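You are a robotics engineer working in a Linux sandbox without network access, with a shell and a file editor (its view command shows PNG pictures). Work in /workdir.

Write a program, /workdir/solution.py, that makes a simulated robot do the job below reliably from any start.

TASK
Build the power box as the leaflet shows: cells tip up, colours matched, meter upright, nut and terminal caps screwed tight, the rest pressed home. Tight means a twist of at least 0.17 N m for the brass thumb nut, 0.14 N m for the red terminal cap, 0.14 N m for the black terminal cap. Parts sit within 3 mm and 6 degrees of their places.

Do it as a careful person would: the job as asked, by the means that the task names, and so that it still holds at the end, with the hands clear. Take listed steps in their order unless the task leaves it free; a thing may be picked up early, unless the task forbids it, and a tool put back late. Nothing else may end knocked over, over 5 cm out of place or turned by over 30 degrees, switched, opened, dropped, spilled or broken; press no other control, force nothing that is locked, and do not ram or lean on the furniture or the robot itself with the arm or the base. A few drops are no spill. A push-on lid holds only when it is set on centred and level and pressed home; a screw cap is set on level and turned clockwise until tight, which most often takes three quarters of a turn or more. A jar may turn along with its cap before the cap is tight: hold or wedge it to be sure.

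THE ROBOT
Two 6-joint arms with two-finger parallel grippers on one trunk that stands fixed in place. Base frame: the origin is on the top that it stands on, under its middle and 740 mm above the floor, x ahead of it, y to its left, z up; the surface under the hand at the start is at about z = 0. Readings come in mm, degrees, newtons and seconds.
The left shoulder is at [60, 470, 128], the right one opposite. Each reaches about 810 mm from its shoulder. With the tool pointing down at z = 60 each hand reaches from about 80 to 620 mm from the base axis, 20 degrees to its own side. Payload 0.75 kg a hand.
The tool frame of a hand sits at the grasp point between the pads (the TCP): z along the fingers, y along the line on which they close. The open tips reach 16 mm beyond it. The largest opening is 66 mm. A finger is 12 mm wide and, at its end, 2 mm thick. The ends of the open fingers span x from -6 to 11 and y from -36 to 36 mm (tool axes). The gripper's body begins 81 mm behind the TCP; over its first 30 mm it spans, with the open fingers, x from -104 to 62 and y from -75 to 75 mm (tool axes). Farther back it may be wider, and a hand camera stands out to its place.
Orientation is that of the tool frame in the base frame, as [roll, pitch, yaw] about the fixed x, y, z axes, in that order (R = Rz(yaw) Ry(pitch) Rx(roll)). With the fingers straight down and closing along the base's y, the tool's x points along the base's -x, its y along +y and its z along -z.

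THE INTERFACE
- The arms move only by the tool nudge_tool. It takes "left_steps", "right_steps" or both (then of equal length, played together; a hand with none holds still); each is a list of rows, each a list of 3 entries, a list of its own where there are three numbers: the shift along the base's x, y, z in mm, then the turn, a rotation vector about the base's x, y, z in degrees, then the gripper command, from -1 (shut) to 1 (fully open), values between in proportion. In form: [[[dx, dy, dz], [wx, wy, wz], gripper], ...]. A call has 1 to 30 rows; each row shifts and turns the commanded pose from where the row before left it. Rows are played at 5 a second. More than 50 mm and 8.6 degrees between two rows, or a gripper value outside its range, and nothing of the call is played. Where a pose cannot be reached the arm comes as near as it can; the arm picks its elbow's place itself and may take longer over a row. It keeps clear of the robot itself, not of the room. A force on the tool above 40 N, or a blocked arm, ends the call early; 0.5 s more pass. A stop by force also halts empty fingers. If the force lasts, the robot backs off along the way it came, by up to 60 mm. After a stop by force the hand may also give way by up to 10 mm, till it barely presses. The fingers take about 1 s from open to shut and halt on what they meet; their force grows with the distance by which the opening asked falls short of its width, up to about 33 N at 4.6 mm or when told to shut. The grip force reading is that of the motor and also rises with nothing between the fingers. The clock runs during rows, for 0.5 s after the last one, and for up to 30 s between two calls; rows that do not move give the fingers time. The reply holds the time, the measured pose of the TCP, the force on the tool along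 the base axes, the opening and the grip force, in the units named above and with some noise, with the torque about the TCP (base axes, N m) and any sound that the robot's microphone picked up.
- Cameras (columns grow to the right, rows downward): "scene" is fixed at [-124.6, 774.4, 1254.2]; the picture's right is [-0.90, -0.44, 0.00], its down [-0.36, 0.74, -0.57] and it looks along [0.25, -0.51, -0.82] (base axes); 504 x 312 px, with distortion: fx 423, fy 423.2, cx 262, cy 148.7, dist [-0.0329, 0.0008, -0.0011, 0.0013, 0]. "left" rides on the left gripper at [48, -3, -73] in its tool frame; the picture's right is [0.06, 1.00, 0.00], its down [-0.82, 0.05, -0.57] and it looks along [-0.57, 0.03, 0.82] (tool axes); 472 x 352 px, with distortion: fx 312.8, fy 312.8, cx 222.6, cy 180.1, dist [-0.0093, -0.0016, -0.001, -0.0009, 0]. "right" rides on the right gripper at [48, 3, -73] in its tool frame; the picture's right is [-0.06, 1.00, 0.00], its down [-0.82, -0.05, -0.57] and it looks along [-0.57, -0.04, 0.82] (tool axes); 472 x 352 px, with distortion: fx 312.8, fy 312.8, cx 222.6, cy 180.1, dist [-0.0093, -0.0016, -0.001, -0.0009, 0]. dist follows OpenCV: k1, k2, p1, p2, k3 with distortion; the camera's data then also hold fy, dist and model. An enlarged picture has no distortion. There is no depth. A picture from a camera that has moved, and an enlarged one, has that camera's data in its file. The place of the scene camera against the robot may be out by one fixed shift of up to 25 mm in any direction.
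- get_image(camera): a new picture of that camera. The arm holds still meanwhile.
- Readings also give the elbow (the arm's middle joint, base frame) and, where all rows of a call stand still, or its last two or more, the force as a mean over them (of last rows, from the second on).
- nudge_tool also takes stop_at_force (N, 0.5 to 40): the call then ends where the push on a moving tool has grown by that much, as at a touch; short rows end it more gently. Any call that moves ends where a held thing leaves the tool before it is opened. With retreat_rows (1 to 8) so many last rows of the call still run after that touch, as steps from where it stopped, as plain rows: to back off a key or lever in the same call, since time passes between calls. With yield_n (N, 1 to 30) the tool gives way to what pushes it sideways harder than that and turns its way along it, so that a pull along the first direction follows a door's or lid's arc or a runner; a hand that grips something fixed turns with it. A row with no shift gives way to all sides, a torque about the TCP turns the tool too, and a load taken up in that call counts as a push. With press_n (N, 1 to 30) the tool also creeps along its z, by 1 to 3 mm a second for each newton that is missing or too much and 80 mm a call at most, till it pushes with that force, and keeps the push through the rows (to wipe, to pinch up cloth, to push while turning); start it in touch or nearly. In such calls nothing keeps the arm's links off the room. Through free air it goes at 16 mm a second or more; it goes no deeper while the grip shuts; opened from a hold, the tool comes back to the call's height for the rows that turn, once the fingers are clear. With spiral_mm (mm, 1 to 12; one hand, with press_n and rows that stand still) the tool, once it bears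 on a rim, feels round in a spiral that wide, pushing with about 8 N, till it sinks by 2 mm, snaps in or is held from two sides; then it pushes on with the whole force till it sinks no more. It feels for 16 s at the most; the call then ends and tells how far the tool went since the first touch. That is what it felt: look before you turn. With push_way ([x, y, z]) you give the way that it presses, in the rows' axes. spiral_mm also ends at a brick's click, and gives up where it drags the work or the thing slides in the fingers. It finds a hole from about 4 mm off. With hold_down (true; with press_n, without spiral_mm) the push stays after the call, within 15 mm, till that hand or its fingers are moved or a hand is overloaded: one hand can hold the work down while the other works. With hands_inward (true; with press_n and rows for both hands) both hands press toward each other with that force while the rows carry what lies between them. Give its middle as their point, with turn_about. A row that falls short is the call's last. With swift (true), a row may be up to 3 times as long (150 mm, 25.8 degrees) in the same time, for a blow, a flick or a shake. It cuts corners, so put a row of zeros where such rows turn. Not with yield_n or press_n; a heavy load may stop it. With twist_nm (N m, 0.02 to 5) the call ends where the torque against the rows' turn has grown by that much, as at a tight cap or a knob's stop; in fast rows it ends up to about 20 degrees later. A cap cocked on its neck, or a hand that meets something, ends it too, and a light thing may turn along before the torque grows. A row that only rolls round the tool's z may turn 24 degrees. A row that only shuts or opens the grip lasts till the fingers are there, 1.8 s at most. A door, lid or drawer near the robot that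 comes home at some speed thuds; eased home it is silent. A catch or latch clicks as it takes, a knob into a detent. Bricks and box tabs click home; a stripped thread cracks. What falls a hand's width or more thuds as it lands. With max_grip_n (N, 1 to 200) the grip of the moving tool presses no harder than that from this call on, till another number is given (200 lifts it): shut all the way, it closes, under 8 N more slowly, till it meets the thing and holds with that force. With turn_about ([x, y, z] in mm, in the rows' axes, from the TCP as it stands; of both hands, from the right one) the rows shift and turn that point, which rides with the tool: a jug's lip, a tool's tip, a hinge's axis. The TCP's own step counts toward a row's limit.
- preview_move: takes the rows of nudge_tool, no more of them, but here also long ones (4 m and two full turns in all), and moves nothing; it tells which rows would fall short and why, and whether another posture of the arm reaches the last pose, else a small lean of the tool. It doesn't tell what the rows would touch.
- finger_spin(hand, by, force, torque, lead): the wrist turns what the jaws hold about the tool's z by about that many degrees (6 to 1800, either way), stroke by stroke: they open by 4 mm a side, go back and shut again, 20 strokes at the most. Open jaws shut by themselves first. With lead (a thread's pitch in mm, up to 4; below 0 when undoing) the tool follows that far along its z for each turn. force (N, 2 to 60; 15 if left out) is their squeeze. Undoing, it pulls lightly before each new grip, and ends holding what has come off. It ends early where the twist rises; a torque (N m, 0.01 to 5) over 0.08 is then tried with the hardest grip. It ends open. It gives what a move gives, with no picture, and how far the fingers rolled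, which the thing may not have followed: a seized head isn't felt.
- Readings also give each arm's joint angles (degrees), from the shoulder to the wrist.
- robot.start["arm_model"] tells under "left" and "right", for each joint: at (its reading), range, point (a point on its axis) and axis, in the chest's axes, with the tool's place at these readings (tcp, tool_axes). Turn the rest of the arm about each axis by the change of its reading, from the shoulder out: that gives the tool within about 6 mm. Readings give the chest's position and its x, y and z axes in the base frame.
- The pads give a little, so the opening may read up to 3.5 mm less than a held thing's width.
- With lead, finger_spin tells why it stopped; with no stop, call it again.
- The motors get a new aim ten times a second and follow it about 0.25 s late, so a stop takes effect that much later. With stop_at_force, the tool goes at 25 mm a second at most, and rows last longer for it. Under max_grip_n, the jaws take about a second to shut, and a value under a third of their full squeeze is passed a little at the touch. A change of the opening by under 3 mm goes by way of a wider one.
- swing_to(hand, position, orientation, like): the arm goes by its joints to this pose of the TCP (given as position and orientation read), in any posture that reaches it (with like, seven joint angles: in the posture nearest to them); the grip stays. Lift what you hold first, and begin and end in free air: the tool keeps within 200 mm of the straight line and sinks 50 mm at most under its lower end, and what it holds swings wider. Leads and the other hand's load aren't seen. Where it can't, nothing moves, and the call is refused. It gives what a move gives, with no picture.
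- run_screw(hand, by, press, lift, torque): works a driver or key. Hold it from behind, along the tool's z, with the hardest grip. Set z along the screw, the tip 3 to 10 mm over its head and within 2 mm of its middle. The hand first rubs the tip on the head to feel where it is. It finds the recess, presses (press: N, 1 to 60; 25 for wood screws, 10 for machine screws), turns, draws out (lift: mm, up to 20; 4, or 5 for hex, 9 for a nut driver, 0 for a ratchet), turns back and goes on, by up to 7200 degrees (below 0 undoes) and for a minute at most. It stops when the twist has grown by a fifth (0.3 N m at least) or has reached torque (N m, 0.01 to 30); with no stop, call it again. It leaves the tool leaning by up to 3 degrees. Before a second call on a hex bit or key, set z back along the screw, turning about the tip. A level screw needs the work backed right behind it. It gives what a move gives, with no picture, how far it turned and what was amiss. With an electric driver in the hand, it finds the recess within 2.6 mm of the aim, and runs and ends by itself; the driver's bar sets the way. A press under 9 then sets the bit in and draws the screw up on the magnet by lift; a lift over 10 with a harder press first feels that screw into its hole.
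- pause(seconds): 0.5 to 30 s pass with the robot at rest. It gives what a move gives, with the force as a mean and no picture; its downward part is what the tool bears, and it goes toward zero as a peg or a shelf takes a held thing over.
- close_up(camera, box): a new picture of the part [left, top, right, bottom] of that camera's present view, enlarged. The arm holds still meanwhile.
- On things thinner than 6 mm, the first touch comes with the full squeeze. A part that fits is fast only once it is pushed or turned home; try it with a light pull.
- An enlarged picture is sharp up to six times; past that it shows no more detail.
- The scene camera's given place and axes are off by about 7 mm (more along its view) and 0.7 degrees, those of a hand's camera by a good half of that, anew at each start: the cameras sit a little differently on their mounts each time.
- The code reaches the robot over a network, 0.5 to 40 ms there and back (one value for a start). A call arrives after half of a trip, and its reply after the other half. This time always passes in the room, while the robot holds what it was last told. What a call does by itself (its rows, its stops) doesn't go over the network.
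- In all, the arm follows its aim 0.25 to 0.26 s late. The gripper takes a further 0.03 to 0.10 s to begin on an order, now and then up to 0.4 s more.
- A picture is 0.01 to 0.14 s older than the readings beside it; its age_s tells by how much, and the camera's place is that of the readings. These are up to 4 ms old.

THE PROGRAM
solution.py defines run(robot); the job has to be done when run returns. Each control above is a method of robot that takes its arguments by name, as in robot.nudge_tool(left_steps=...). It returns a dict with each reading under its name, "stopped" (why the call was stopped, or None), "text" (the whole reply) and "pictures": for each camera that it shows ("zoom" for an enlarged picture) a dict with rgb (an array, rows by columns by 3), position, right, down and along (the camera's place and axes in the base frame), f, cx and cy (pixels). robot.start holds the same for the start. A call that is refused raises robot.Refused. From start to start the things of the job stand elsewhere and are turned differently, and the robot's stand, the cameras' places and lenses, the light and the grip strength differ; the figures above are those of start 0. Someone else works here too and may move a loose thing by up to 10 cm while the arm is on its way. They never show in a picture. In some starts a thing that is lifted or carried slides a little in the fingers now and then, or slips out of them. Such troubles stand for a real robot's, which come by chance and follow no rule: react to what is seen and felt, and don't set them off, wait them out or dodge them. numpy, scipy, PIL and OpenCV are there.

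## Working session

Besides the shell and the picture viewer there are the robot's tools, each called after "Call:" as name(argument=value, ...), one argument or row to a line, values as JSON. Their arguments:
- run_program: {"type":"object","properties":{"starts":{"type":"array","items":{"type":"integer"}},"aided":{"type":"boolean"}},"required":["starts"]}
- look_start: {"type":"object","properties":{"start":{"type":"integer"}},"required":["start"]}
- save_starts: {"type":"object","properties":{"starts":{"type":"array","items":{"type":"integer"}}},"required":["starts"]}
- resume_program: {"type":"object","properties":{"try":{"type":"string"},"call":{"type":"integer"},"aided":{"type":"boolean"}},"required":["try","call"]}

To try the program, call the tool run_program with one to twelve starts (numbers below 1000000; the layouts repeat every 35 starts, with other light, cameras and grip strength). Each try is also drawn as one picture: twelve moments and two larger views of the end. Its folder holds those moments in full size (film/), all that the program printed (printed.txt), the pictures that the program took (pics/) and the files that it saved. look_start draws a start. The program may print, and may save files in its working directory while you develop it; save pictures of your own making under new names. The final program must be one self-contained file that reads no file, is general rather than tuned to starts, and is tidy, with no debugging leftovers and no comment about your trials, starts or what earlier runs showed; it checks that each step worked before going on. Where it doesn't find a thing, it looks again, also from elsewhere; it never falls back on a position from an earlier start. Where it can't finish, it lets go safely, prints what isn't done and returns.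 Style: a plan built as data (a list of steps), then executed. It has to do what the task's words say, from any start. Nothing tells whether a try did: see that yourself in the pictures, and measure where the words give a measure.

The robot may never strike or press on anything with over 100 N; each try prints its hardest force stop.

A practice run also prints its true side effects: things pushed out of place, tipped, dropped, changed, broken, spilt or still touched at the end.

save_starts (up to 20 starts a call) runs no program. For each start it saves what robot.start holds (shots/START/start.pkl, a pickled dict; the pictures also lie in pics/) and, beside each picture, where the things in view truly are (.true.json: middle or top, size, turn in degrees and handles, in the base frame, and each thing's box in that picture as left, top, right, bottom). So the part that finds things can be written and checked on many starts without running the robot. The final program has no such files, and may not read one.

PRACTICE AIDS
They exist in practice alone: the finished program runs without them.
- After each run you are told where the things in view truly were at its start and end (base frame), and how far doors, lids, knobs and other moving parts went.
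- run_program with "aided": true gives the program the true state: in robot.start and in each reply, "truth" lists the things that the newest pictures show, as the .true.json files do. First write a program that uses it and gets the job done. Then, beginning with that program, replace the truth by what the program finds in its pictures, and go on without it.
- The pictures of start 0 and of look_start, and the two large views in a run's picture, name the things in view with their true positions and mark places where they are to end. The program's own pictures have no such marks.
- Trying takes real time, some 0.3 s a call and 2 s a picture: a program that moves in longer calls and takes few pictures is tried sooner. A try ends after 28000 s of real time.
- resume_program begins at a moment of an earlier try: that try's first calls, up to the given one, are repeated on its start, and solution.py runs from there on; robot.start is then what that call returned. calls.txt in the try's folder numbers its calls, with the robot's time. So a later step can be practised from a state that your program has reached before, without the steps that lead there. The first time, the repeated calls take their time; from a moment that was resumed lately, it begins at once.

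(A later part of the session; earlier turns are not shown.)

Call:
run_program(
  starts=[107,108,109,113,114,115,116,119,124,127,134,138],
  aided=true,
)

```text
start 107: the program ran to its end; ended at 1433 s after 1182 calls; force stops 1, the hardest at 40 N; side effects: none; picture: runs/029_start107/film.png
truly, at the start (base frame, mm): power box base middle [342.0, -2.0, 53.0], turned -90.0 degrees; battery cell middle [234.0, 148.0, 33.0], turned 113.0 degrees; battery cell middle [450.0, 57.0, 33.0], turned -102.0 degrees; battery cell middle [230.0, -91.0, 33.0], turned 64.0 degrees; battery cell middle [246.0, 46.0, 33.0], turned 166.0 degrees; battery cell middle [247.0, 97.0, 33.0], turned 65.0 degrees; contact plate middle [260.0, -195.0, 14.0], turned -90.0 degrees; brass thumb nut middle [116.0, -40.0, 8.0], turned 170.0 degrees; red fuse middle [375.0, 129.0, 5.0], turned 95.0 degrees; blue fuse middle [484.0, 13.0, 17.0], turned -4.0 degrees; yellow fuse middle [249.0, -24.0, 17.0], turned -13.0 degrees; relay middle [182.0, -93.0, 18.0], turned -40.0 degrees; relay middle [145.0, 94.0, 18.0], turned -165.0 degrees; finned charger middle [407.0, 223.0, 33.0], turned -120.0 degrees; power box hood middle [370.0, -237.0, 68.0], turned -85.0 degrees; volt meter middle [232.0, -336.0, 13.0], turned 4.0 degrees
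truly, at the end (base frame, mm): power box base middle [340.0, 0.0, 53.0], turned -90.0 degrees; battery cell middle [312.0, 51.0, 52.0], turned 143.0 degrees; battery cell middle [365.0, 78.0, 52.0], turned -102.0 degrees; battery cell middle [313.0, 25.0, 52.0], turned 140.0 degrees; battery cell middle [312.0, 77.0, 52.0], turned 22.0 degrees; contact plate middle [339.0, 51.0, 89.0], turned -89.0 degrees; red fuse middle [312.0, -6.0, 38.0], turned -89.0 degrees; blue fuse middle [313.0, -27.0, 38.0], turned -89.0 degrees; yellow fuse middle [313.0, -48.0, 38.0], turned 91.0 degrees; finned charger middle [340.0, -80.0, 49.0], turned -89.0 degrees; power box hood middle [340.0, 0.0, 80.0], turned -90.0 degrees; volt meter middle [368.0, -74.0, 115.0], turned -90.0 degrees; charging outlet middle [312.0, -74.0, 115.0], turned -90.0 degrees; switch knob middle [340.0, -36.0, 125.0], turned -106.0 degrees; red terminal cap middle [309.0, 70.0, 129.0], turned 138.0 degrees; black terminal cap middle [369.0, 70.0, 129.0], turned 27.0 degrees

start 108: the program ran to its end; ended at 1222 s after 1031 calls; force stops 0; side effects: none; picture: runs/029_start108/film.png
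truly, at the start (base frame, mm): power box base middle [347.0, 4.0, 53.0], turned 87.0 degrees; battery cell middle [48.0, 105.0, 33.0], turned 110.0 degrees; battery cell middle [246.0, 30.0, 33.0], turned -178.0 degrees; battery cell middle [193.0, 133.0, 33.0], turned 162.0 degrees; battery cell middle [70.0, 173.0, 33.0], turned -2.0 degrees; contact plate middle [186.0, -151.0, 14.0], turned -104.0 degrees; brass thumb nut middle [189.0, -2.0, 8.0], turned 25.0 degrees; red fuse middle [290.0, 397.0, 17.0], turned -66.0 degrees; blue fuse middle [237.0, 95.0, 17.0], turned 77.0 degrees; yellow fuse middle [398.0, 238.0, 17.0], turned -6.0 degrees; relay middle [322.0, 232.0, 24.0], turned -33.0 degrees; relay middle [473.0, 346.0, 18.0], turned 62.0 degrees; finned charger middle [130.0, 91.0, 8.0], turned -3.0 degrees; power box hood middle [490.0, -238.0, 68.0], turned 173.0 degrees; volt meter middle [91.0, -210.0, 13.0], turned 160.0 degrees; charging outlet middle [242.0, -263.0, 13.0], turned -124.0 degrees
truly, at the end (base frame, mm): power box base middle [346.0, 2.0, 53.0], turned 87.0 degrees; battery cell middle [317.0, -21.0, 52.0], turned 33.0 degrees; battery cell middle [314.0, -73.0, 52.0], turned -118.0 degrees; battery cell middle [316.0, -47.0, 52.0], turned 50.0 degrees; yellow fuse middle [375.0, 49.0, 38.0], turned -93.0 degrees; relay middle [322.0, 48.0, 40.0], turned -94.0 degrees; relay middle [320.0, 15.0, 40.0], turned 87.0 degrees; finned charger middle [350.0, 82.0, 49.0], turned -93.0 degrees; power box hood middle [346.0, 2.0, 80.0], turned 87.0 degrees; volt meter middle [322.0, 78.0, 115.0], turned 87.0 degrees; charging outlet middle [378.0, 75.0, 115.0], turned 86.0 degrees; switch knob middle [348.0, 38.0, 125.0], turned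 -49.0 degrees; red terminal cap middle [372.0, -69.0, 129.0], turned 160.0 degrees; black terminal cap middle [312.0, -66.0, 129.0], turned 36.0 degrees; funnel lid middle [400.0, 475.0, 14.0], turned -90.0 degrees; charcoal cartridge middle [305.0, 525.0, 22.0], turned -90.0 degrees

start 109: the program ran to its end; ended at 1466 s after 1277 calls; force stops 0; side effects: none; picture: runs/029_start109/film.png
truly, at the start (base frame, mm): power box base middle [343.0, -24.0, 53.0], turned -89.0 degrees; battery cell middle [276.0, 370.0, 33.0], turned 124.0 degrees; battery cell middle [386.0, 395.0, 33.0], turned -101.0 degrees; battery cell middle [296.0, 294.0, 38.0], turned 34.0 degrees; battery cell middle [332.0, 117.0, 9.0], turned 0.0 degrees; battery cell middle [382.0, 290.0, 38.0], turned 9.0 degrees; contact plate middle [263.0, -231.0, 14.0], turned -99.0 degrees; brass thumb nut middle [167.0, -322.0, 8.0], turned 157.0 degrees; red fuse middle [433.0, 209.0, 22.0], turned -123.0 degrees; blue fuse middle [481.0, 232.0, 17.0], turned -175.0 degrees; yellow fuse middle [206.0, 13.0, 17.0], turned -9.0 degrees; relay middle [164.0, 32.0, 18.0], turned 128.0 degrees; relay middle [453.0, 107.0, 18.0], turned 72.0 degrees; finned charger middle [453.0, 27.0, 8.0], turned 161.0 degrees; power box hood middle [495.0, -410.0, 68.0], turned -54.0 degrees; volt meter middle [112.0, -203.0, 13.0], turned -41.0 degrees
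truly, at the end (base frame, mm): power box base middle [342.0, -24.0, 53.0], turned -89.0 degrees; battery cell middle [368.0, 53.0, 52.0], turned -161.0 degrees; battery cell middle [368.0, 1.0, 52.0], turned -58.0 degrees; battery cell middle [314.0, 1.0, 52.0], turned -139.0 degrees; battery cell middle [314.0, 52.0, 52.0], turned -87.0 degrees; contact plate middle [342.0, 26.0, 89.0], turned -89.0 degrees; red fuse middle [314.0, -31.0, 38.0], turned 90.0 degrees; relay middle [368.0, -68.0, 40.0], turned 0.0 degrees; finned charger middle [342.0, -104.0, 49.0], turned 91.0 degrees; power box hood middle [342.0, -24.0, 80.0], turned -90.0 degrees; volt meter middle [370.0, -98.0, 115.0], turned -89.0 degrees; charging outlet middle [314.0, -98.0, 115.0], turned -90.0 degrees; switch knob middle [342.0, -60.0, 125.0], turned 122.0 degrees; red terminal cap middle [311.0, 46.0, 129.0], turned -100.0 degrees; black terminal cap middle [371.0, 46.0, 129.0], turned -56.0 degrees; charcoal cartridge middle [355.0, 475.0, 22.0], turned -90.0 degrees

start 113: the program ran to its end; ended at 1148 s after 987 calls; force stops 0; side effects: none; picture: runs/029_start113/film.png
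truly, at the start (base frame, mm): power box base middle [345.0, 42.0, 53.0], turned -90.0 degrees; battery cell middle [288.0, 461.0, 33.0], turned 145.0 degrees; battery cell middle [212.0, 207.0, 9.0], turned 91.0 degrees; battery cell middle [357.0, 455.0, 33.0], turned 132.0 degrees; battery cell middle [244.0, 43.0, 33.0], turned -76.0 degrees; battery cell middle [539.0, 312.0, 33.0], turned -125.0 degrees; contact plate middle [240.0, -176.0, 14.0], turned -97.0 degrees; brass thumb nut middle [145.0, 45.0, 8.0], turned -94.0 degrees; blue fuse middle [395.0, 409.0, 17.0], turned -108.0 degrees; yellow fuse middle [520.0, 440.0, 17.0], turned -84.0 degrees; relay middle [451.0, 58.0, 18.0], turned -71.0 degrees; relay middle [136.0, 184.0, 18.0], turned -30.0 degrees; finned charger middle [477.0, 362.0, 11.0], turned -180.0 degrees; power box hood middle [410.0, -187.0, 68.0], turned -91.0 degrees; volt meter middle [202.0, -17.0, 13.0], turned -118.0 degrees; charging outlet middle [207.0, -260.0, 13.0], turned -114.0 degrees
truly, at the end (base frame, mm): power box base middle [345.0, 42.0, 53.0], turned -90.0 degrees; battery cell middle [317.0, 93.0, 52.0], turned 123.0 degrees; battery cell middle [371.0, 120.0, 52.0], turned -64.0 degrees; battery cell middle [317.0, 120.0, 52.0], turned 34.0 degrees; contact plate middle [344.0, 94.0, 89.0], turned -90.0 degrees; blue fuse middle [318.0, 15.0, 38.0], turned 90.0 degrees; yellow fuse middle [317.0, -6.0, 38.0], turned -90.0 degrees; finned charger middle [345.0, -38.0, 49.0], turned -90.0 degrees; power box hood middle [345.0, 42.0, 80.0], turned -89.0 degrees; volt meter middle [374.0, -31.0, 115.0], turned -90.0 degrees; charging outlet middle [318.0, -32.0, 115.0], turned -89.0 degrees; switch knob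 middle [345.0, 6.0, 125.0], turned -103.0 degrees; red terminal cap middle [314.0, 112.0, 129.0], turned -119.0 degrees; black terminal cap middle [374.0, 113.0, 129.0], turned 147.0 degrees; charcoal cartridge middle [355.0, 525.0, 22.0], turned -90.0 degrees; funnel lid middle [450.0, 475.0, 14.0], turned -90.0 degrees

start 114: the program ran to its end; ended at 1457 s after 1240 calls; force stops 0; side effects: none; picture: runs/029_start114/film.png
truly, at the start (base frame, mm): power box base middle [345.0, 40.0, 53.0], turned -90.0 degrees; battery cell middle [495.0, 324.0, 33.0], turned -92.0 degrees; battery cell middle [177.0, 46.0, 33.0], turned -39.0 degrees; battery cell middle [253.0, 20.0, 33.0], turned -49.0 degrees; battery cell middle [155.0, 365.0, 33.0], turned -123.0 degrees; battery cell middle [246.0, 143.0, 33.0], turned -39.0 degrees; battery cell middle [197.0, -50.0, 33.0], turned -151.0 degrees; contact plate middle [282.0, -147.0, 14.0], turned -101.0 degrees; brass thumb nut middle [296.0, -265.0, 8.0], turned 13.0 degrees; red fuse middle [275.0, 412.0, 17.0], turned -179.0 degrees; blue fuse middle [484.0, 227.0, 17.0], turned -47.0 degrees; yellow fuse middle [209.0, 415.0, 17.0], turned 154.0 degrees; relay middle [442.0, 155.0, 18.0], turned -178.0 degrees; relay middle [355.0, 246.0, 23.0], turned 75.0 degrees; finned charger middle [471.0, 83.0, 8.0], turned 140.0 degrees; power box hood middle [406.0, -190.0, 68.0], turned -99.0 degrees
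truly, at the end (base frame, mm): power box base middle [344.0, 41.0, 53.0], turned -90.0 degrees; battery cell middle [317.0, 92.0, 52.0], turned -100.0 degrees; blue fuse middle [318.0, 14.0, 38.0], turned -90.0 degrees; relay middle [370.0, 30.0, 40.0], turned 90.0 degrees; relay middle [370.0, -3.0, 40.0], turned 0.0 degrees; finned charger middle [345.0, -39.0, 49.0], turned 91.0 degrees; power box hood middle [344.0, 41.0, 80.0], turned -90.0 degrees; volt meter middle [373.0, -33.0, 115.0], turned -91.0 degrees; charging outlet middle [317.0, -33.0, 115.0], turned 90.0 degrees; switch knob middle [344.0, 5.0, 125.0], turned -96.0 degrees; red terminal cap middle [314.0, 111.0, 129.0], turned -49.0 degrees; black terminal cap middle [374.0, 111.0, 129.0], turned 17.0 degrees; charcoal cartridge middle [355.0, 525.0, 22.0], turned -90.0 degrees; funnel lid middle [450.0, 475.0, 14.0], turned -90.0 degrees; gravel cartridge middle [260.0, 525.0, 22.0], turned -90.0 degrees; parts holder middle [349.0, 286.0, 10.0], turned -87.0 degrees

start 115: the program ran to its end; ended at 1148 s after 1000 calls; force stops 0; side effects: none; picture: runs/029_start115/film.png
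truly, at the start (base frame, mm): power box base middle [239.0, -71.0, 53.0], turned -179.0 degrees; battery cell middle [551.0, 274.0, 33.0], turned -63.0 degrees; battery cell middle [116.0, 200.0, 33.0], turned 36.0 degrees; battery cell middle [314.0, 110.0, 33.0], turned 134.0 degrees; battery cell middle [488.0, 150.0, 33.0], turned 85.0 degrees; battery cell middle [207.0, 326.0, 33.0], turned 25.0 degrees; battery cell middle [383.0, 160.0, 38.0], turned 179.0 degrees; contact plate middle [250.0, -193.0, 14.0], turned -90.0 degrees; brass thumb nut middle [356.0, -184.0, 8.0], turned -156.0 degrees; red fuse middle [314.0, 45.0, 17.0], turned 109.0 degrees; blue fuse middle [92.0, 96.0, 17.0], turned -42.0 degrees; yellow fuse middle [301.0, 381.0, 17.0], turned 165.0 degrees; relay middle [432.0, -69.0, 18.0], turned 97.0 degrees; relay middle [358.0, 107.0, 18.0], turned -66.0 degrees; finned charger middle [178.0, 121.0, 8.0], turned -87.0 degrees; power box hood middle [472.0, -346.0, 68.0], turned -117.0 degrees
truly, at the end (base frame, mm): power box base middle [239.0, -76.0, 53.0], turned 179.0 degrees; battery cell middle [317.0, -51.0, 52.0], turned -99.0 degrees; battery cell middle [264.0, -49.0, 52.0], turned -103.0 degrees; battery cell middle [315.0, -104.0, 52.0], turned 17.0 degrees; battery cell middle [291.0, -50.0, 52.0], turned -5.0 degrees; battery cell middle [263.0, -103.0, 52.0], turned -178.0 degrees; contact plate middle [289.0, -78.0, 89.0], turned 179.0 degrees; brass thumb nut middle [290.0, -77.0, 100.0], turned 161.0 degrees; red fuse middle [233.0, -49.0, 38.0], turned -2.0 degrees; blue fuse middle [212.0, -49.0, 38.0], turned 178.0 degrees; yellow fuse middle [191.0, -48.0, 38.0], turned 178.0 degrees; relay middle [227.0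, -101.0, 41.0], turned 89.0 degrees; relay middle [194.0, -101.0, 41.0], turned -92.0 degrees; finned charger middle [159.0, -73.0, 49.0], turned 179.0 degrees; power box hood middle [239.0, -76.0, 80.0], turned 179.0 degrees; volt meter middle [164.0, -102.0, 115.0], turned 178.0 degrees

start 116: the program ran to its end; ended at 1362 s after 1190 calls; force stops 0; side effects: none; picture: runs/029_start116/film.png
truly, at the start (base frame, mm): power box base middle [364.0, -1.0, 53.0], turned -93.0 degrees; battery cell middle [429.0, 414.0, 38.0], turned 89.0 degrees; battery cell middle [364.0, 188.0, 33.0], turned 60.0 degrees; battery cell middle [265.0, 236.0, 38.0], turned -71.0 degrees; battery cell middle [51.0, 270.0, 33.0], turned -133.0 degrees; battery cell middle [274.0, 188.0, 33.0], turned -132.0 degrees; battery cell middle [248.0, 76.0, 33.0], turned 149.0 degrees; contact plate middle [224.0, -147.0, 14.0], turned -106.0 degrees; brass thumb nut middle [141.0, -114.0, 8.0], turned -68.0 degrees; red fuse middle [126.0, 27.0, 17.0], turned 0.0 degrees; blue fuse middle [244.0, 139.0, 17.0], turned 9.0 degrees; yellow fuse middle [185.0, 59.0, 17.0], turned 146.0 degrees; relay middle [158.0, 216.0, 18.0], turned 144.0 degrees; relay middle [188.0, 306.0, 18.0], turned 95.0 degrees; finned charger middle [182.0, 135.0, 8.0], turned 161.0 degrees; power box hood middle [410.0, -272.0, 68.0], turned -21.0 degrees
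truly, at the end (base frame, mm): power box base middle [363.0, 0.0, 53.0], turned -94.0 degrees; battery cell middle [338.0, 27.0, 52.0], turned 44.0 degrees; battery cell middle [339.0, 52.0, 52.0], turned 69.0 degrees; battery cell middle [341.0, 79.0, 52.0], turned 153.0 degrees; red fuse middle [335.0, -5.0, 38.0], turned -93.0 degrees; blue fuse middle [334.0, -26.0, 38.0], turned -93.0 degrees; yellow fuse middle [333.0, -46.0, 38.0], turned 87.0 degrees; finned charger middle [358.0, -80.0, 49.0], turned -93.0 degrees; power box hood middle [363.0, 0.0, 80.0], turned -93.0 degrees; volt meter middle [387.0, -76.0, 115.0], turned -93.0 degrees; charging outlet middle [331.0, -72.0, 115.0], turned -94.0 degrees; switch knob middle [361.0, -36.0, 125.0], turned 22.0 degrees; red terminal cap middle [338.0, 71.0, 129.0], turned -38.0 degrees; black terminal cap middle [397.0, 68.0, 129.0], turned -169.0 degrees; funnel lid middle [400.0, 475.0, 14.0], turned -90.0 degrees; charcoal cartridge middle [305.0, 525.0, 22.0], turned -90.0 degrees

start 119: the program ran to its end; ended at 1516 s after 1242 calls; force stops 1, the hardest at 40 N; side effects: none; picture: runs/029_start119/film.png
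truly, at the start (base frame, mm): power box base middle [347.0, -127.0, 53.0], turned -178.0 degrees; battery cell middle [288.0, -1.0, 33.0], turned -111.0 degrees; battery cell middle [506.0, 237.0, 33.0], turned 38.0 degrees; battery cell middle [419.0, 45.0, 33.0], turned -166.0 degrees; battery cell middle [301.0, 196.0, 38.0], turned -95.0 degrees; battery cell middle [145.0, 188.0, 33.0], turned 53.0 degrees; battery cell middle [127.0, 258.0, 33.0], turned -82.0 degrees; contact plate middle [216.0, -249.0, 14.0], turned -89.0 degrees; brass thumb nut middle [93.0, -123.0, 8.0], turned 116.0 degrees; red fuse middle [211.0, 102.0, 22.0], turned 171.0 degrees; blue fuse middle [150.0, 363.0, 17.0], turned -106.0 degrees; yellow fuse middle [80.0, 17.0, 17.0], turned -107.0 degrees; relay middle [163.0, 29.0, 18.0], turned 8.0 degrees; relay middle [314.0, 346.0, 18.0], turned -156.0 degrees; finned charger middle [70.0, 189.0, 8.0], turned -39.0 degrees; power box hood middle [385.0, -310.0, 68.0], turned -90.0 degrees
truly, at the end (base frame, mm): power box base middle [348.0, -128.0, 53.0], turned -179.0 degrees; battery cell middle [398.0, -100.0, 52.0], turned 63.0 degrees; battery cell middle [424.0, -100.0, 52.0], turned -66.0 degrees; battery cell middle [372.0, -101.0, 52.0], turned 124.0 degrees; contact plate middle [398.0, -128.0, 89.0], turned -179.0 degrees; red fuse middle [341.0, -101.0, 38.0], turned -179.0 degrees; blue fuse middle [320.0, -101.0, 38.0], turned 2.0 degrees; yellow fuse middle [299.0, -103.0, 38.0], turned 1.0 degrees; finned charger middle [268.0, -129.0, 50.0], turned 1.0 degrees; power box hood middle [348.0, -128.0, 80.0], turned -179.0 degrees; volt meter middle [274.0, -158.0, 115.0], turned -178.0 degrees; charging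 outlet middle [273.0, -102.0, 115.0], turned 1.0 degrees; switch knob middle [312.0, -129.0, 125.0], turned 21.0 degrees; red terminal cap middle [417.0, -97.0, 129.0], turned 93.0 degrees; black terminal cap middle [418.0, -157.0, 129.0], turned 131.0 degrees; charcoal cartridge middle [305.0, 425.0, 22.0], turned -90.0 degrees

start 124: the program ran to its end; ended at 1315 s after 1080 calls; force stops 0; side effects: none; picture: runs/029_start124/film.png
truly, at the start (base frame, mm): power box base middle [332.0, -1.0, 53.0], turned -87.0 degrees; battery cell middle [270.0, 190.0, 38.0], turned -77.0 degrees; battery cell middle [425.0, 98.0, 33.0], turned -112.0 degrees; battery cell middle [481.0, 153.0, 33.0], turned 9.0 degrees; battery cell middle [111.0, 75.0, 33.0], turned 139.0 degrees; battery cell middle [574.0, 284.0, 33.0], turned 17.0 degrees; battery cell middle [425.0, 48.0, 33.0], turned -6.0 degrees; contact plate middle [129.0, -99.0, 14.0], turned -81.0 degrees; brass thumb nut middle [319.0, -245.0, 8.0], turned 120.0 degrees; red fuse middle [160.0, 103.0, 17.0], turned 41.0 degrees; blue fuse middle [228.0, 123.0, 17.0], turned 107.0 degrees; yellow fuse middle [464.0, 103.0, 17.0], turned 7.0 degrees; relay middle [200.0, 43.0, 18.0], turned 67.0 degrees; relay middle [389.0, 386.0, 18.0], turned -168.0 degrees; finned charger middle [444.0, -148.0, 8.0], turned 178.0 degrees; power box hood middle [495.0, -351.0, 68.0], turned 102.0 degrees
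truly, at the end (base frame, mm): power box base middle [330.0, 1.0, 53.0], turned -87.0 degrees; battery cell middle [302.0, 24.0, 52.0], turned -86.0 degrees; battery cell middle [355.0, 27.0, 52.0], turned 173.0 degrees; battery cell middle [353.0, 79.0, 52.0], turned 109.0 degrees; battery cell middle [301.0, 50.0, 52.0], turned 48.0 degrees; battery cell middle [299.0, 76.0, 52.0], turned 108.0 degrees; contact plate middle [327.0, 52.0, 89.0], turned -86.0 degrees; red fuse middle [304.0, -7.0, 38.0], turned 94.0 degrees; blue fuse middle [304.0, -28.0, 38.0], turned 93.0 degrees; yellow fuse middle [306.0, -49.0, 38.0], turned -87.0 degrees; finned charger middle [335.0, -79.0, 49.0], turned -87.0 degrees; power box hood middle [330.0, 1.0, 80.0], turned -86.0 degrees; volt meter middle [363.0, -71.0, 115.0], turned -86.0 degrees; charging outlet middle [307.0, -75.0, 115.0], turned 93.0 degrees; switch knob middle [333.0, -35.0, 125.0], turned -97.0 degrees; red terminal cap middle [296.0, 69.0, 129.0], turned 15.0 degrees

start 127: the program ran to its end; ended at 1485 s after 1273 calls; force stops 0; side effects: none; picture: runs/029_start127/film.png
truly, at the start (base frame, mm): power box base middle [382.0, -15.0, 53.0], turned -91.0 degrees; battery cell middle [531.0, 271.0, 33.0], turned 106.0 degrees; battery cell middle [572.0, 305.0, 33.0], turned 158.0 degrees; battery cell middle [450.0, 360.0, 33.0], turned -177.0 degrees; battery cell middle [271.0, 419.0, 33.0], turned 116.0 degrees; battery cell middle [470.0, 168.0, 33.0], turned 64.0 degrees; battery cell middle [88.0, 298.0, 33.0], turned 109.0 degrees; contact plate middle [276.0, -190.0, 14.0], turned -120.0 degrees; brass thumb nut middle [297.0, -439.0, 8.0], turned -7.0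 degrees; red fuse middle [215.0, 164.0, 17.0], turned 96.0 degrees; blue fuse middle [334.0, 126.0, 17.0], turned -32.0 degrees; yellow fuse middle [480.0, 75.0, 17.0], turned -58.0 degrees; relay middle [61.0, 115.0, 18.0], turned 54.0 degrees; relay middle [175.0, 221.0, 18.0], turned 16.0 degrees; finned charger middle [203.0, 82.0, 8.0], turned 21.0 degrees; power box hood middle [457.0, -345.0, 68.0], turned -12.0 degrees
truly, at the end (base frame, mm): power box base middle [383.0, -15.0, 53.0], turned -91.0 degrees; battery cell middle [357.0, 10.0, 52.0], turned -58.0 degrees; battery cell middle [410.0, 62.0, 52.0], turned 145.0 degrees; battery cell middle [356.0, 62.0, 52.0], turned 71.0 degrees; battery cell middle [356.0, 36.0, 52.0], turned 83.0 degrees; red fuse middle [355.0, -21.0, 38.0], turned 89.0 degrees; blue fuse middle [355.0, -42.0, 38.0], turned -91.0 degrees; yellow fuse middle [354.0, -63.0, 39.0], turned -91.0 degrees; finned charger middle [381.0, -95.0, 49.0], turned -90.0 degrees; power box hood middle [383.0, -15.0, 80.0], turned -91.0 degrees; volt meter middle [409.0, -90.0, 115.0], turned -91.0 degrees; charging outlet middle [353.0, -89.0, 115.0], turned -92.0 degrees; switch knob middle [382.0, -51.0, 125.0], turned 160.0 degrees; red terminal cap middle [354.0, 55.0, 129.0], turned -49.0 degrees; black terminal cap middle [414.0, 54.0, 129.0], turned -164.0 degrees; charcoal cartridge middle [355.0, 475.0, 22.0], turned -90.0 degrees

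start 134: the program ran to its end; ended at 1169 s after 1051 calls; force stops 0; side effects: none; picture: runs/029_start134/film.png
truly, at the start (base frame, mm): power box base middle [217.0, -84.0, 53.0], turned -23.0 degrees; battery cell middle [243.0, 306.0, 33.0], turned 146.0 degrees; battery cell middle [201.0, 49.0, 33.0], turned 146.0 degrees; battery cell middle [468.0, 90.0, 33.0], turned -25.0 degrees; battery cell middle [387.0, 228.0, 38.0], turned -146.0 degrees; battery cell middle [305.0, 303.0, 33.0], turned 141.0 degrees; battery cell middle [398.0, -37.0, 33.0], turned 47.0 degrees; contact plate middle [261.0, -241.0, 14.0], turned -78.0 degrees; brass thumb nut middle [294.0, -406.0, 8.0], turned 73.0 degrees; red fuse middle [112.0, 49.0, 17.0], turned 60.0 degrees; blue fuse middle [485.0, 202.0, 17.0], turned -58.0 degrees; yellow fuse middle [226.0, 266.0, 6.0], turned 131.0 degrees; relay middle [444.0, -84.0, 18.0], turned -115.0 degrees; relay middle [509.0, 287.0, 18.0], turned -74.0 degrees; finned charger middle [417.0, 75.0, 31.0], turned 6.0 degrees; power box hood middle [444.0, -384.0, 68.0], turned 13.0 degrees
truly, at the end (base frame, mm): power box base middle [216.0, -85.0, 53.0], turned -22.0 degrees; battery cell middle [135.0, -80.0, 52.0], turned 126.0 degrees; battery cell middle [179.0, -40.0, 52.0], turned 103.0 degrees; battery cell middle [155.0, -31.0, 52.0], turned -179.0 degrees; contact plate middle [170.0, -66.0, 89.0], turned -22.0 degrees; blue fuse middle [231.0, -119.0, 38.0], turned 158.0 degrees; yellow fuse middle [251.0, -128.0, 38.0], turned -23.0 degrees; relay middle [267.0, -77.0, 40.0], turned 158.0 degrees; relay middle [236.0, -65.0, 41.0], turned -112.0 degrees; power box hood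 middle [216.0, -85.0, 80.0], turned -22.0 degrees; volt meter middle [295.0, -87.0, 115.0], turned -22.0 degrees; charging outlet middle [274.0, -139.0, 115.0], turned -22.0 degrees; switch knob middle [250.0, -98.0, 125.0], turned -125.0 degrees; red terminal cap middle [140.0, -86.0, 129.0], turned 122.0 degrees; black terminal cap middle [163.0, -30.0, 129.0], turned -50.0 degrees; charcoal cartridge middle [355.0, 425.0, 22.0], turned -90.0 degrees

start 138: the program ran to its end; ended at 1353 s after 1219 calls; force stops 0; side effects: none; picture: runs/029_start138/film.png
truly, at the start (base frame, mm): power box base middle [325.0, 9.0, 53.0], turned -92.0 degrees; battery cell middle [176.0, 134.0, 33.0], turned 155.0 degrees; battery cell middle [164.0, -84.0, 33.0], turned -159.0 degrees; battery cell middle [136.0, 267.0, 33.0], turned -46.0 degrees; battery cell middle [523.0, 288.0, 33.0], turned 160.0 degrees; battery cell middle [231.0, 72.0, 33.0], turned -18.0 degrees; contact plate middle [290.0, -242.0, 14.0], turned -89.0 degrees; brass thumb nut middle [315.0, -355.0, 8.0], turned -173.0 degrees; blue fuse middle [182.0, 253.0, 17.0], turned 157.0 degrees; yellow fuse middle [476.0, 355.0, 17.0], turned -158.0 degrees; relay middle [111.0, -79.0, 18.0], turned -25.0 degrees; relay middle [362.0, -141.0, 18.0], turned -134.0 degrees; finned charger middle [448.0, 87.0, 8.0], turned -34.0 degrees; power box hood middle [521.0, -323.0, 68.0], turned -67.0 degrees; volt meter middle [125.0, -195.0, 13.0], turned 103.0 degrees; charging outlet middle [459.0, -7.0, 13.0], turned -172.0 degrees
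truly, at the end (base frame, mm): power box base middle [325.0, 8.0, 53.0], turned -92.0 degrees; battery cell middle [298.0, 34.0, 52.0], turned -131.0 degrees; battery cell middle [299.0, 60.0, 52.0], turned 149.0 degrees; battery cell middle [300.0, 86.0, 52.0], turned -98.0 degrees; red fuse middle [298.0, 3.0, 38.0], turned 89.0 degrees; blue fuse middle [296.0, -18.0, 38.0], turned 88.0 degrees; yellow fuse middle [296.0, -39.0, 38.0], turned 88.0 degrees; relay middle [350.0, -4.0, 40.0], turned -92.0 degrees; relay middle [349.0, -37.0, 40.0], turned -92.0 degrees; finned charger middle [322.0, -72.0, 49.0], turned -91.0 degrees; power box hood middle [325.0, 8.0, 80.0], turned -92.0 degrees; volt meter middle [350.0, -68.0, 126.0], turned -122.0 degrees; charging outlet middle [294.0, -65.0, 115.0], turned 88.0 degrees; switch knob middle [323.0, -28.0, 125.0], turned 84.0 degrees; red terminal cap middle [64.0, -155.0, 10.0], turned -122.0 degrees; black terminal cap middle [183.0, -31.0, 10.0], turned -77.0 degrees
capped
```

```bash
cd /workdir && ./st 029
```

```text
029_start107: ?| cel@135 t| cel@162 t| cel@189 t| cel@219 t| cel@254 t| cel@287 [295:cell slipped out of the fi]?[310:yellow fuse is not where i]?[340:fingers missed the cell ]t| pla@378 Pt| nut@423 twwwwwww| redf@525 Pt| bluf@583 t| yelf@609 Pt| rel@668 t| rel@693 t| cha@727 (F)[744:left arm was stopped: stop]Pt| hoo@797 tp| kno@835 t| out@862 t| met@894 t| redc@931 tttttttwwwww| blac@1083 twwwwwp end@1182
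029_start108: ?| cel@121 t| cel@157 t| cel@199 t| cel@230 t| cel@261 t| cel@305 t| pla@338 tt| nut@379 twwwwwww| redf@459 t| bluf@500 t| yelf@526 t| rel@554 t| rel@585 t| cha@616 Pt| hoo@676 tp| kno@721 t| out@749 tt(pop)p| met@799 tt| redc@837 t(pop)wwwwwp| blac@918 t(pop)ww(pop)wwwpp end@1031
029_start109: ?| cel@181 t| cel@210 t| cel@244 t| cel@274 t| cel@307 t| cel@338 Pt| pla@396 tttttttttttt[551:plate did not go in ]Pt| nut@598 twwwwwww| redf@692 t| bluf@726 t| yelf@760 t| rel@789 t| rel@816 t| cha@850 PPtt| hoo@934 tp| kno@967 ttt| out@1019 t| met@1049 t| redc@1074 tw(pop)wwwwp| blac@1162 t(pop)(pop)wwwwwpp end@1277
029_start113: ?| cel@136 t| cel@169 t| cel@199 tp| cel@246 t| cel@278 t| cel@317 t| pla@352 t| nut@379 twwwwwww| redf@461 t| bluf@489 t| yelf@529 t| rel@558 t| rel@582 t| cha@612 Pt| hoo@660 tp| kno@698 t| out@730 t| met@756 t| redc@783 (pop)twwwwwp| blac@875 t(pop)wwwwwpp end@987
029_start114: ?| cel@224 [233:cell slipped out of the fi]?t| cel@273 t| cel@312 t| cel@352 t| cel@379 t| cel@420 [435:cell slipped out of the fi]?t| pla@490 Pt| nut@537 twwwwwww| redf@622 t| bluf@646 t| yelf@677 t| rel@704 t| rel@739 t| cha@776 [786:charger slipped out of the]?[811:charger slipped out of the]?Pttt| hoo@891 Ptp| kno@944 tp| out@980 t| met@1004 t(pop)p| redc@1046 tww(pop)wwwp| blac@1126 tt(pop)wwwwwpp end@1240
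029_start115: ?| cel@121 t| cel@166 t| cel@202 t| cel@228 t| cel@256 t| cel@291 t| pla@322 [331:base has been moved ]t| nut@358 twwwwwww| redf@449 t| bluf@479 t| yelf@509 t| rel@538 t| rel@567 t| cha@593 Pt| hoo@644 tp| kno@687 t| out@710 t| met@733 ttp| redc@806 (pop)twwwwwp| blac@888 tt(pop)wwwwwpp end@1000
029_start116: ?| cel@180 t| cel@209 t| cel@243 t| cel@283 t| cel@316 t| cel@359 t| pla@394 t| nut@425 twwwwwww| redf@519 t| bluf@548 t| yelf@577 t| rel@607 Pt| rel@656 t| cha@687 P[716:fingers missed the charger]Pt| hoo@776 t(pop)p| kno@811 ttttttt| out@919 [921:outlet is not where it was]?tp| met@971 t| redc@995 t(pop)wwwwwp| blac@1076 t(pop)wwwwwpp end@1190
029_start119: ?| cel@117 t| cel@149 tt| cel@193 t| cel@221 t| cel@256 PtpC| cel@328 ttttttpC| pla@454 t| nut@482 twwwwwww| redf@571 t| bluf@607 t| yelf@631 t| rel@662 t| rel@692 Pt| cha@736 (F)[759:fingers missed the charger]PtpCpppppp| hoo@936 tp| kno@971 t| out@1001 t| met@1024 t| redc@1050 (pop)twwwwwp| blac@1143 t(pop)wwwwwpp end@1242
029_start124: ?| cel@124 t| cel@152 t| cel@190 t| cel@217 t| cel@254 t| cel@290 t| pla@322 t| nut@347 twwwwwww| redf@432 t| bluf@468 t| yelf@507 t| rel@532 [535:relay is not where it was ]?t| rel@583 t| cha@609 Pt| hoo@655 Ptp| kno@708 ttt| out@749 t(pop)p| met@787 t| redc@812 ttttttt(pop)wwwwwp| blac@978 t(pop)wwwwwpp end@1080
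029_start127: ?| cel@195 t| cel@228 t| cel@263 t| cel@294 [303:cell slipped out of the fi]?t| cel@349 t| cel@385 [400:fingers missed the cell ]t| pla@438 ttt| nut@486 twwwwwww| redf@580 t| bluf@619 t| yelf@654 t| rel@689 t| rel@719 Pt| cha@764 Pt| hoo@808 Ptp| kno@869 tttttttttt| out@1010 t| met@1041 tp| redc@1080 t(pop)wwwwwp| blac@1163 (pop)twwwwwpp end@1273
029_start134: ?| cel@200 t| cel@230 tt| cel@267 t| cel@297 t| cel@325 t| cel@359 t| pla@397 tt| nut@437 ttwwwwwww| redf@529 t| bluf@558 t| yelf@585 Pt| rel@629 t| rel@656 t| cha@684 t| hoo@719 tp| kno@753 t| out@778 t| met@800 t(pop)p| redc@840 tttt(pop)wwwwwp| blac@955 tt(pop)wwwwwpp end@1051
029_start138: ?| cel@128 t| cel@155 t| cel@183 t| cel@218 t| cel@256 t| cel@286 t| pla@313 t| nut@342 twwwwwww| redf@432 t| bluf@462 t| yelf@489 t| rel@517 [520:relay is not where it was ]?t| rel@560 t| cha@586 PPt| hoo@659 tp| kno@695 tt| out@733 t| met@768 tttp[857:meter is not where it was ]?[954:meter is not where it was ]?[1029:meter is not where it was ]?[1140:meter is not where it was ]CAPPED end@1219
```

```bash
cd /workdir && Q=1 W=230 X='route|travel' ./rng 029_138 768 1145 | head -70
```

```text
768 ===== 17 meter
770 locate meter view 305 0.67 1.0 known 0.65 best meter 0.73 [ 1.47 -0.56 0.91 -1.55 -1.94 -1.08] [127.2 -195.8 -0.9 | -3.5 3.8 102.6]
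774 between view 306 0.6 1.0 [ 0.04 0.29 0.16 0.95 0.01 -0.04]
775 gripped 34.9 of 36
778 sight view 307 0.45 66 [-1.4 -0.38 -0.28 0.13 0.31 -0.09] [325.4 7.0 11.8 | -0.0 -0.1 -92.2]
780 sight view 308 0.55 50 [-0.38 -4.46 0.22 0.04 -0.01 0.08] [324.9 2.6 12.1 | -0.0 -0.0 -92.1]
781 gauge view 309 0.78 [-0. 0.04 -0. -0.06 0.17 0.25]
784 gauge view 310 0.86 [-0.08 -0.04 -0. -0. -0.17 0.12]
785 sight view 311 0.38 48 [ 0.09 -0.97 -0.14 0.01 0.02 -0.47] [325.6 1.8 12.0 | -0.0 -0.0 -92.6]
785 over [-0.4 0.1 21.1 | 0.1 -0.4 0.5] [0. 0.] 12.8
785 TRUTH meter [ 5.04 0.78 20.95] yaw -91.0 tilt 4 [121.0, 151.0] carrier [325.0, 8.0, 80.0] -92.0
786 sink 12.09 left 4.31 bearing 5.71
787 SUNK meter 0 0.81 [-1.2 -0.1 13.2 | -0.5 -1.0 0.7]
788 sink -5.81 left 0.35 bearing -10.85
789 gauge view 312 0.83 [ 0.08 -0.04 -0. 0. -2.5 -0.5 ]
790 sight view 313 0.33 44 [ 0.16 2.04 -0.16 0.01 -0.03 -0.09] [325.9 3.9 11.8 | -0.0 0.0 -92.7]
798 over [0.6 -0.8 20.3 | -0.0 -3.2 0.1] [0.25 0. ] 12.8
798 TRUTH meter [ 3.08 -0.29 19.95] yaw -92.0 tilt 7 [119.0, 151.0] carrier [325.0, 8.0, 80.0] -92.0
799 sink 11.31 left 3.46 bearing 3.46
800 sink 3.46 left 3.16 bearing 5.05
801 SUNK meter 1 3.56 [-2.8 -1.9 10.4 | -0.4 -3.9 0.5]
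802 pushed 4.0 [-6.8 -1.5 7.1 | 0.3 0.2 -0.3] 0.97
803 pushed 4.0 [-6.9 -1.4 6.8 | 0.3 0.3 -0.1] 6.87
804 pushed 7.5 [-7.0 -1.3 6.7 | 0.4 0.5 -0.1] 13.24
805 pushed 11.0 [-6.8 -0.8 5.5 | 0.4 0.5 0.2] 15.14
806 pushed 11.0 [-6.8 -0.8 5.5 | 0.4 0.5 0.2] 16.8
807 pushed 14.5 [-6.8 -0.6 5.3 | 0.4 0.5 0.3] 21.6
809 gauge view 314 0.56 [ 1.5 0.12 -0.08 0. -9.83 -4.5 ]
810 sight view 315 0.61 54 [ 1.76 2.93 0.01 0.02 -0.01 0.34] [327.3 6.7 11.9 | 0.0 0.0 -92.3]
810 entered [-1.4 -1.6 7.6 | -1.1 -9.2 3.7] []
810 TRUTH meter [-0.95 0.57 9.95] yaw -86.0 tilt 27 [105.0, 145.0] carrier [325.0, 8.0, 80.0] -92.0
811 sink -11.37 left 0.76 bearing -11.13
812 gauge view 316 0.78 [ 0. 0. -0.08 0.06 -0.33 -0.25]
813 sight view 317 0.43 51 [-1.89 -0.15 0.29 -0.02 0.01 0.02] [325.3 6.6 12.1 | -0.0 0.0 -92.3]
815 sight view 318 0.45 47 [ 0.16 0.24 -0.11 -0.01 -0.01 0.12] [325.3 6.7 12.0 | 0.0 0.0 -92.2]
817 sight view 319 0.4 47 [ 0.03 0.15 -0.15 0.01 -0.01 -0.08] [325.5 6.9 11.8 | 0.0 0.0 -92.3]
818 gauge view 320 0.73 [ 0. 0.04 -0.12 0.06 -0.5 -0.25]
821 gauge view 321 0.82 [-0. 0.04 -0.08 0.06 -0.33 -0.25]
822 sight view 322 0.4 39 [ 0.02 -0.02 -0.08 0.03 -0.01 0.31] [325.1 6.8 11.8 | 0.0 0.0 -92.0]
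822 over [-0.1 0.2 23.1 | 0.1 -0.1 -0.2] [0.25 0. ] 12.8
822 TRUTH meter [ 2.08 -0.33 24.95] yaw -91.0 tilt 16 [123.0, 158.0] carrier [325.0, 8.0, 80.0] -92.0
823 sink 14.11 left 1.11 bearing 0.3
823 SUNK meter 2 4.02 [-0.4 0.2 10.0 | -0.8 -1.2 -0.2]
824 pushed 4.0 [-2.2 -0.1 7.0 | 0.1 -0.1 0.3] 2.83
825 pushed 4.0 [-3.1 -0.5 6.6 | 0.2 0.3 0.4] 5.04
826 pushed 7.5 [-4.2 -1.0 4.7 | 0.2 0.3 0.3] 10.07
827 pushed 7.5 [-4.4 -1.0 4.6 | 0.2 0.5 0.3] 11.11
828 pushed 11.0 [-4.6 -0.9 4.4 | 0.3 0.4 0.3] 14.33
829 pushed 14.5 [-4.6 -1.1 4.3 | 0.3 0.5 0.5] 17.37
831 gauge view 323 0.68 [ 0.33 -0. 0.58 0. -1.33 -0.75]
832 sight view 324 0.56 55 [ 1.52 -0.22 0.24 -0.02 -0.02 -0.34] [327.5 6.8 12.1 | 0.0 -0.0 -92.6]
832 entered [-3.9 -1.9 4.4 | 0.3 -1.0 1.3] []
832 TRUTH meter [-0.92 -0.43 7.95] yaw -89.0 tilt 27 [103.0, 143.0] carrier [325.0, 8.0, 80.0] -92.0
835 sight view 325 0.52 81 [-3.39 -0.34 -3.54 0.27 -0.04 0.29] [323.8 6.8 8.9 | 0.1 0.3 -92.3]
836 INSPECT meter view 326 0.3 141 [1.2 -0.6 3.4 | -5.3 -8.8 2.7]
836 TRUTH meter [-0.92 -0.43 7.95] yaw -89.0 tilt 27 [103.0, 143.0] carrier [325.0, 8.0, 80.0] -92.0
844 sink 17.28 left 12.17 bearing 6.26
847 PRESSED meter [-18.55 13.46 -0.6 ] []
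850 sight view 327 0.66 55 [ 1.77 -0.01 3.5 -0.23 0.05 0.09] [325.4 6.4 12.1 | 0.0 0.0 -92.2]
851 INSPECT meter view 328 0.2 60 [0.6 0.1 -0.6 | -1.5 3.2 166.9]
851 TRUTH meter [ 1.08 -0.36 10.95] yaw -122.0 tilt 46 [98.0, 153.0] carrier [325.0, 8.0, 80.0] -92.0
857 locate meter view 329 0.27 0.07 known 1.0 best meter 0.33 [ -2.43 2.8 9.72 -0.06 -8.92 -40.3 ] [349.9 -66.6 111.9 | 8.1 3.3 -132.4]
857 TROUBLE the meter is not where it was seen 
947 survey 15 ['tray 0.72 342,238', 'red cap 0.80 64,-156', 'wider nut 0.72 456,500', 'wider nut 0.71 456,566', 'black cap 0.65 184,-32', 'meter 0.46 291,-249']
954 STUDY meter view 404 0.31 1.0 known 0.46 best meter 0.32 [-2.32 -1.09 -0.31 -0.33 -0.51 -0.25] [289.7 -250.2 -0.2 | -0.9 -0.1 -179.0]
954 TROUBLE the meter is not where it was seen 
1023 survey 14 ['tray 0.72 342,238', 'red cap 0.80 64,-156', 'wider nut 0.72 456,500', 'wider nut 0.71 456,566', 'black cap 0.65 184,-32', 'meter 0.43 257,489']
1029 STUDY meter view 459 0.3 1.0 known 0.43 best meter 0.32 [ -1.8 -17.82 17.73 3.87 -21.39 -16.91] [261.4 472.0 19.0 | -23.5 3.2 98.4]
1029 TROUBLE the meter is not where it was seen 
1134 survey 16 ['red cap 0.80 64,-156', 'wider nut 0.72 456,500', 'wider nut 0.71 456,566', 'black cap 0.65 184,-32', 'tray 0.73 342,237', 'meter 0.39 357,463']
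```

```bash
cd /workdir && Q=1 W=200 X='route|travel' ./rng 029_119 736 936 | head -70
```

```text
736 ===== 13 charger
743 STUDY charger view 270 0.58 1.0 known 0.54 best charger 0.58 [ 2.82 4.78 0.75 1.05 -1.64 -0.67] [59.5 204.4 7.3 | 73.9 87.2 33.7]
746 locate charger view 273 0.69 1.0 known 0.63 best charger 0.75 [-1.36 0.59 -0.2 -1.22 2.06 0.58] [58.0 204.7 7.5 | 91.6 89.5 51.9]
757 between view 274 0.59 0.95 [-1.32 -0.56 -0.11 -0.58 0.16 0.33]
758 > l{1} [ 82.39 187.83 18.85] F [-3.8 0.7 1.6] M [0.23, -0.22, 0.22] w 59.4 0.1 STOP stopped in row 1 (left hand): the force on the tool passed its limit at 40 N (the readings are from after the st
758 gripped 59.4 of 55
759 TROUBLE the fingers missed the charger 
766 STUDY charger view 275 0.59 1.0 known 0.75 best charger 0.59 [ 0.91 -3.65 0.56 0.8 -0.96 1.59] [57.0 199.8 7.7 | 66.3 88.8 28.6]
768 locate charger view 278 0.56 0.85 known 0.75 best charger 0.62 [ 0.4 0.33 -1.02 -0.9 1.03 0.54] [57.2 199.9 6.8 | -43.4 89.7 -80.6]
772 between view 279 0.59 0.92 [-0.57 -0.23 0.12 1.01 0.04 -0.29]
773 gripped 54.2 of 55
776 gauge view 280 0.79 [ 0.17 0.25 -0. 0.31 -0. 0.25]
779 sink 8.78 left 2.24 bearing 1.55
780 sink 2.24 left 2.24 bearing 3.03
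781 sink 2.24 left 2.19 bearing 8.15
781 put [113.4 103.2 32.0 | 89.5 -0.0 -149.8] [113.8 101.2 33.1 | 90.0 0.0 -150.0]
786 locate charger view 281 0.53 1.0 known 0.75 best charger 0.59 [-0.22 0.32 0.12 0.08 -0.37 0.81] [113.6 103.7 33.3 | 90.1 0.4 -149.2]
790 between view 282 0.54 1.0 [-0.03 -0.32 -1.02 0.06 0.04 0.1 ]
791 gripped 15.2 of 16
794 sight view 283 0.64 32 [-2.62 0.6 -0.35 0.22 -0.02 -0.19] [348.6 -132.0 -0.3 | -0.3 0.1 -179.0]
796 sight view 284 0.56 137 [-1.83 -0.18 -0.88 0.48 0.05 0.22] [349.4 -132.1 -0.9 | -0.5 0.0 -178.6]
797 gauge view 285 0.68 [ 0.17 -0.04 -0.04 -0.25 0. -0.25]
800 gauge view 286 0.76 [ 0. 0. 0.08 -0.31 0. 0. ]
801 sight view 287 0.56 127 [ 0.42 0.21 -0.29 -0.37 -0.01 -0.26] [349.8 -132.4 -1.2 | -0.1 0.0 -178.8]
807 over [-0.7 1.5 20.1 | 0.3 0.7 0.5] [0. 0.] 10.8
807 TRUTH charger [ 0.09 1.21 20. ] yaw 2.0 tilt 1 [40.0, 96.0] carrier [347.0, -127.0, 53.0] -178.0
808 sink 13.08 left 3.09 bearing 2.51
809 sink 3.09 left 3.01 bearing 2.74
810 sink 3.01 left 2.42 bearing 4.53
811 SUNK charger 0 5.49 [0.1 -0.8 6.5 | -0.9 0.3 0.4]
812 pushed 4.0 [0.1 -0.6 4.8 | -0.3 -0.1 -0.0] 5.68
813 pushed 4.0 [0.1 -0.6 4.5 | -0.3 -0.1 0.1] 7.06
814 pushed 7.5 [-0.3 -2.0 1.3 | -0.1 -0.2 -0.3] 9.88
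815 pushed 7.5 [-0.3 -2.0 1.3 | -0.1 -0.2 -0.3] 7.66
816 pushed 11.0 [-0.3 -2.4 1.3 | -0.2 -0.2 -0.4] 10.37
817 pushed 14.5 [0.1 -2.9 1.5 | -0.3 -0.4 -0.7] 15.32
819 gauge view 288 0.76 [-0.25 -0. 0.04 -0.13 -3.67 0.75]
820 sight view 289 0.59 198 [0.2 0.19 0.33 0.08 0.11 0.03] [350.0 -132.1 -1.0 | -0.2 -0.1 -178.8]
820 entered [0.1 0.5 2.3 | 3.4 0.4 -0.8] []
820 TRUTH charger [-0.01 -1.79 2. ] yaw 1.0 tilt 4 [21.0, 80.0] carrier [347.0, -127.0, 53.0] -178.0
823 sight view 290 0.59 217 [-0.66 -0.06 -0.66 -0.09 -0.19 0.06] [349.4 -132.1 -1.4 | -0.1 0.1 -178.7]
824 INSPECT charger view 291 0.52 205 [0.1 1.5 2.0 | 3.5 0.1 -0.7]
824 TRUTH charger [-0.01 -1.79 2. ] yaw 1.0 tilt 3 [21.0, 80.0] carrier [347.0, -127.0, 53.0] -178.0
829 sink 11.91 left 6.9 bearing 6.68
832 PRESSED charger [-5.12 1.58 4.1 ] []
835 sight view 292 0.53 109 [-0.36 -0.31 0.35 -0.03 -0.02 0.32] [349.0 -132.0 -1.0 | -0.1 0.1 -178.4]
836 INSPECT charger view 293 0.55 493 [-2.1 1.0 1.5 | 2.1 5.4 -0.7]
836 TRUTH charger [ 2.02 -0.86 2. ] yaw 2.0 tilt 4 [21.0, 79.0] carrier [347.0, -127.0, 53.0] -178.0
843 locate charger view 294 0.54 0.36 known 1.0 best charger 0.6 [-1.8 1.34 2.12 -2.43 -3.18 -0.05] [268.7 -134.1 21.0 | 2.4 3.2 -178.4]
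843 CHECKED [0.3 -0.2 2.2 | 2.5 3.1 0.0]
846 sight view 297 0.58 193 [ 0.62 0.3 0.15 0.19 0. -0.36] [349.7 -132.1 -0.9 | -0.3 0.1 -178.8]
848 sight view 298 0.58 215 [ 0.17 -0.2 0.05 -0.17 0.05 -0.09] [349.8 -132.5 -0.9 | -0.1 0.1 -178.9]
850 sight view 299 0.58 183 [-0.19 -0.29 -0.16 0.2 0.09 0.15] [349.6 -132.5 -1.2 | -0.3 -0.0 -178.7]
852 sight view 300 0.58 235 [ 0.29 0.46 0.27 -0.24 -0.17 -0.14] [350.0 -132.4 -0.7 | -0.1 0.1 -178.8]
857 sink 14.39 left 6.05 bearing 5.27
860 PRESSED charger [0.55 1.99 4.03] []
865 sight view 301 0.65 239 [ 1.05 -0.33 0.6 -0.1 0.07 -0.01] [351.0 -132.7 -0.2 | 0.0 0.1 -178.9]
867 sight view 302 0.67 320 [ 0.19 0.34 -0.06 0.06 0.03 -0.05] [351.2 -132.4 -0.2 | -0.0 0.0 -178.9]
872 sink 12.34 left 2.19 bearing 3.55
875 PRESSED relay [ 0.55 -0.17 -0.27] []
879 sight view 303 0.61 305 [-0.32 -0.46 -0.05 -0.12 0.02 -0.02] [350.9 -132.9 -0.3 | 0.1 0.0 -178.9]
881 sight view 304 0.6 255 [0.04 0.16 0.02 0.01 0.09 0.15] [350.8 -132.7 -0.3 | 0.1 -0.1 -178.8]
887 sink 12.49 left 2.84 bearing 5.83
890 PRESSED relay [-0.55 0.22 0.31] []
894 sight view 305 0.55 336 [ 0.99 0.49 0.22 0.06 -0.21 -0.2 ] [351.8 -132.4 0.0 | 0.0 0.1 -179.0]
896 sight view 306 0.46 267 [ 0.9 0.38 -1.42 0.3 0.01 -0.08] [352.6 -132.0 -1.5 | -0.3 0.1 -179.0]
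900 sink 12.51 left 3.83 bearing 6.11
903 PRESSED yellow fuse [ 0.39 -0.47 1.17] []
908 sight view 307 0.46 342 [-1.19 -0.63 1.39 -0.13 -0.31 0.28] [351.7 -132.5 0.1 | -0.2 0.4 -178.8]
910 sight view 308 0.43 321 [-0.46 0.15 0.88 0.08 0.13 0.07] [351.2 -132.3 0.9 | -0.2 0.3 -178.7]
```

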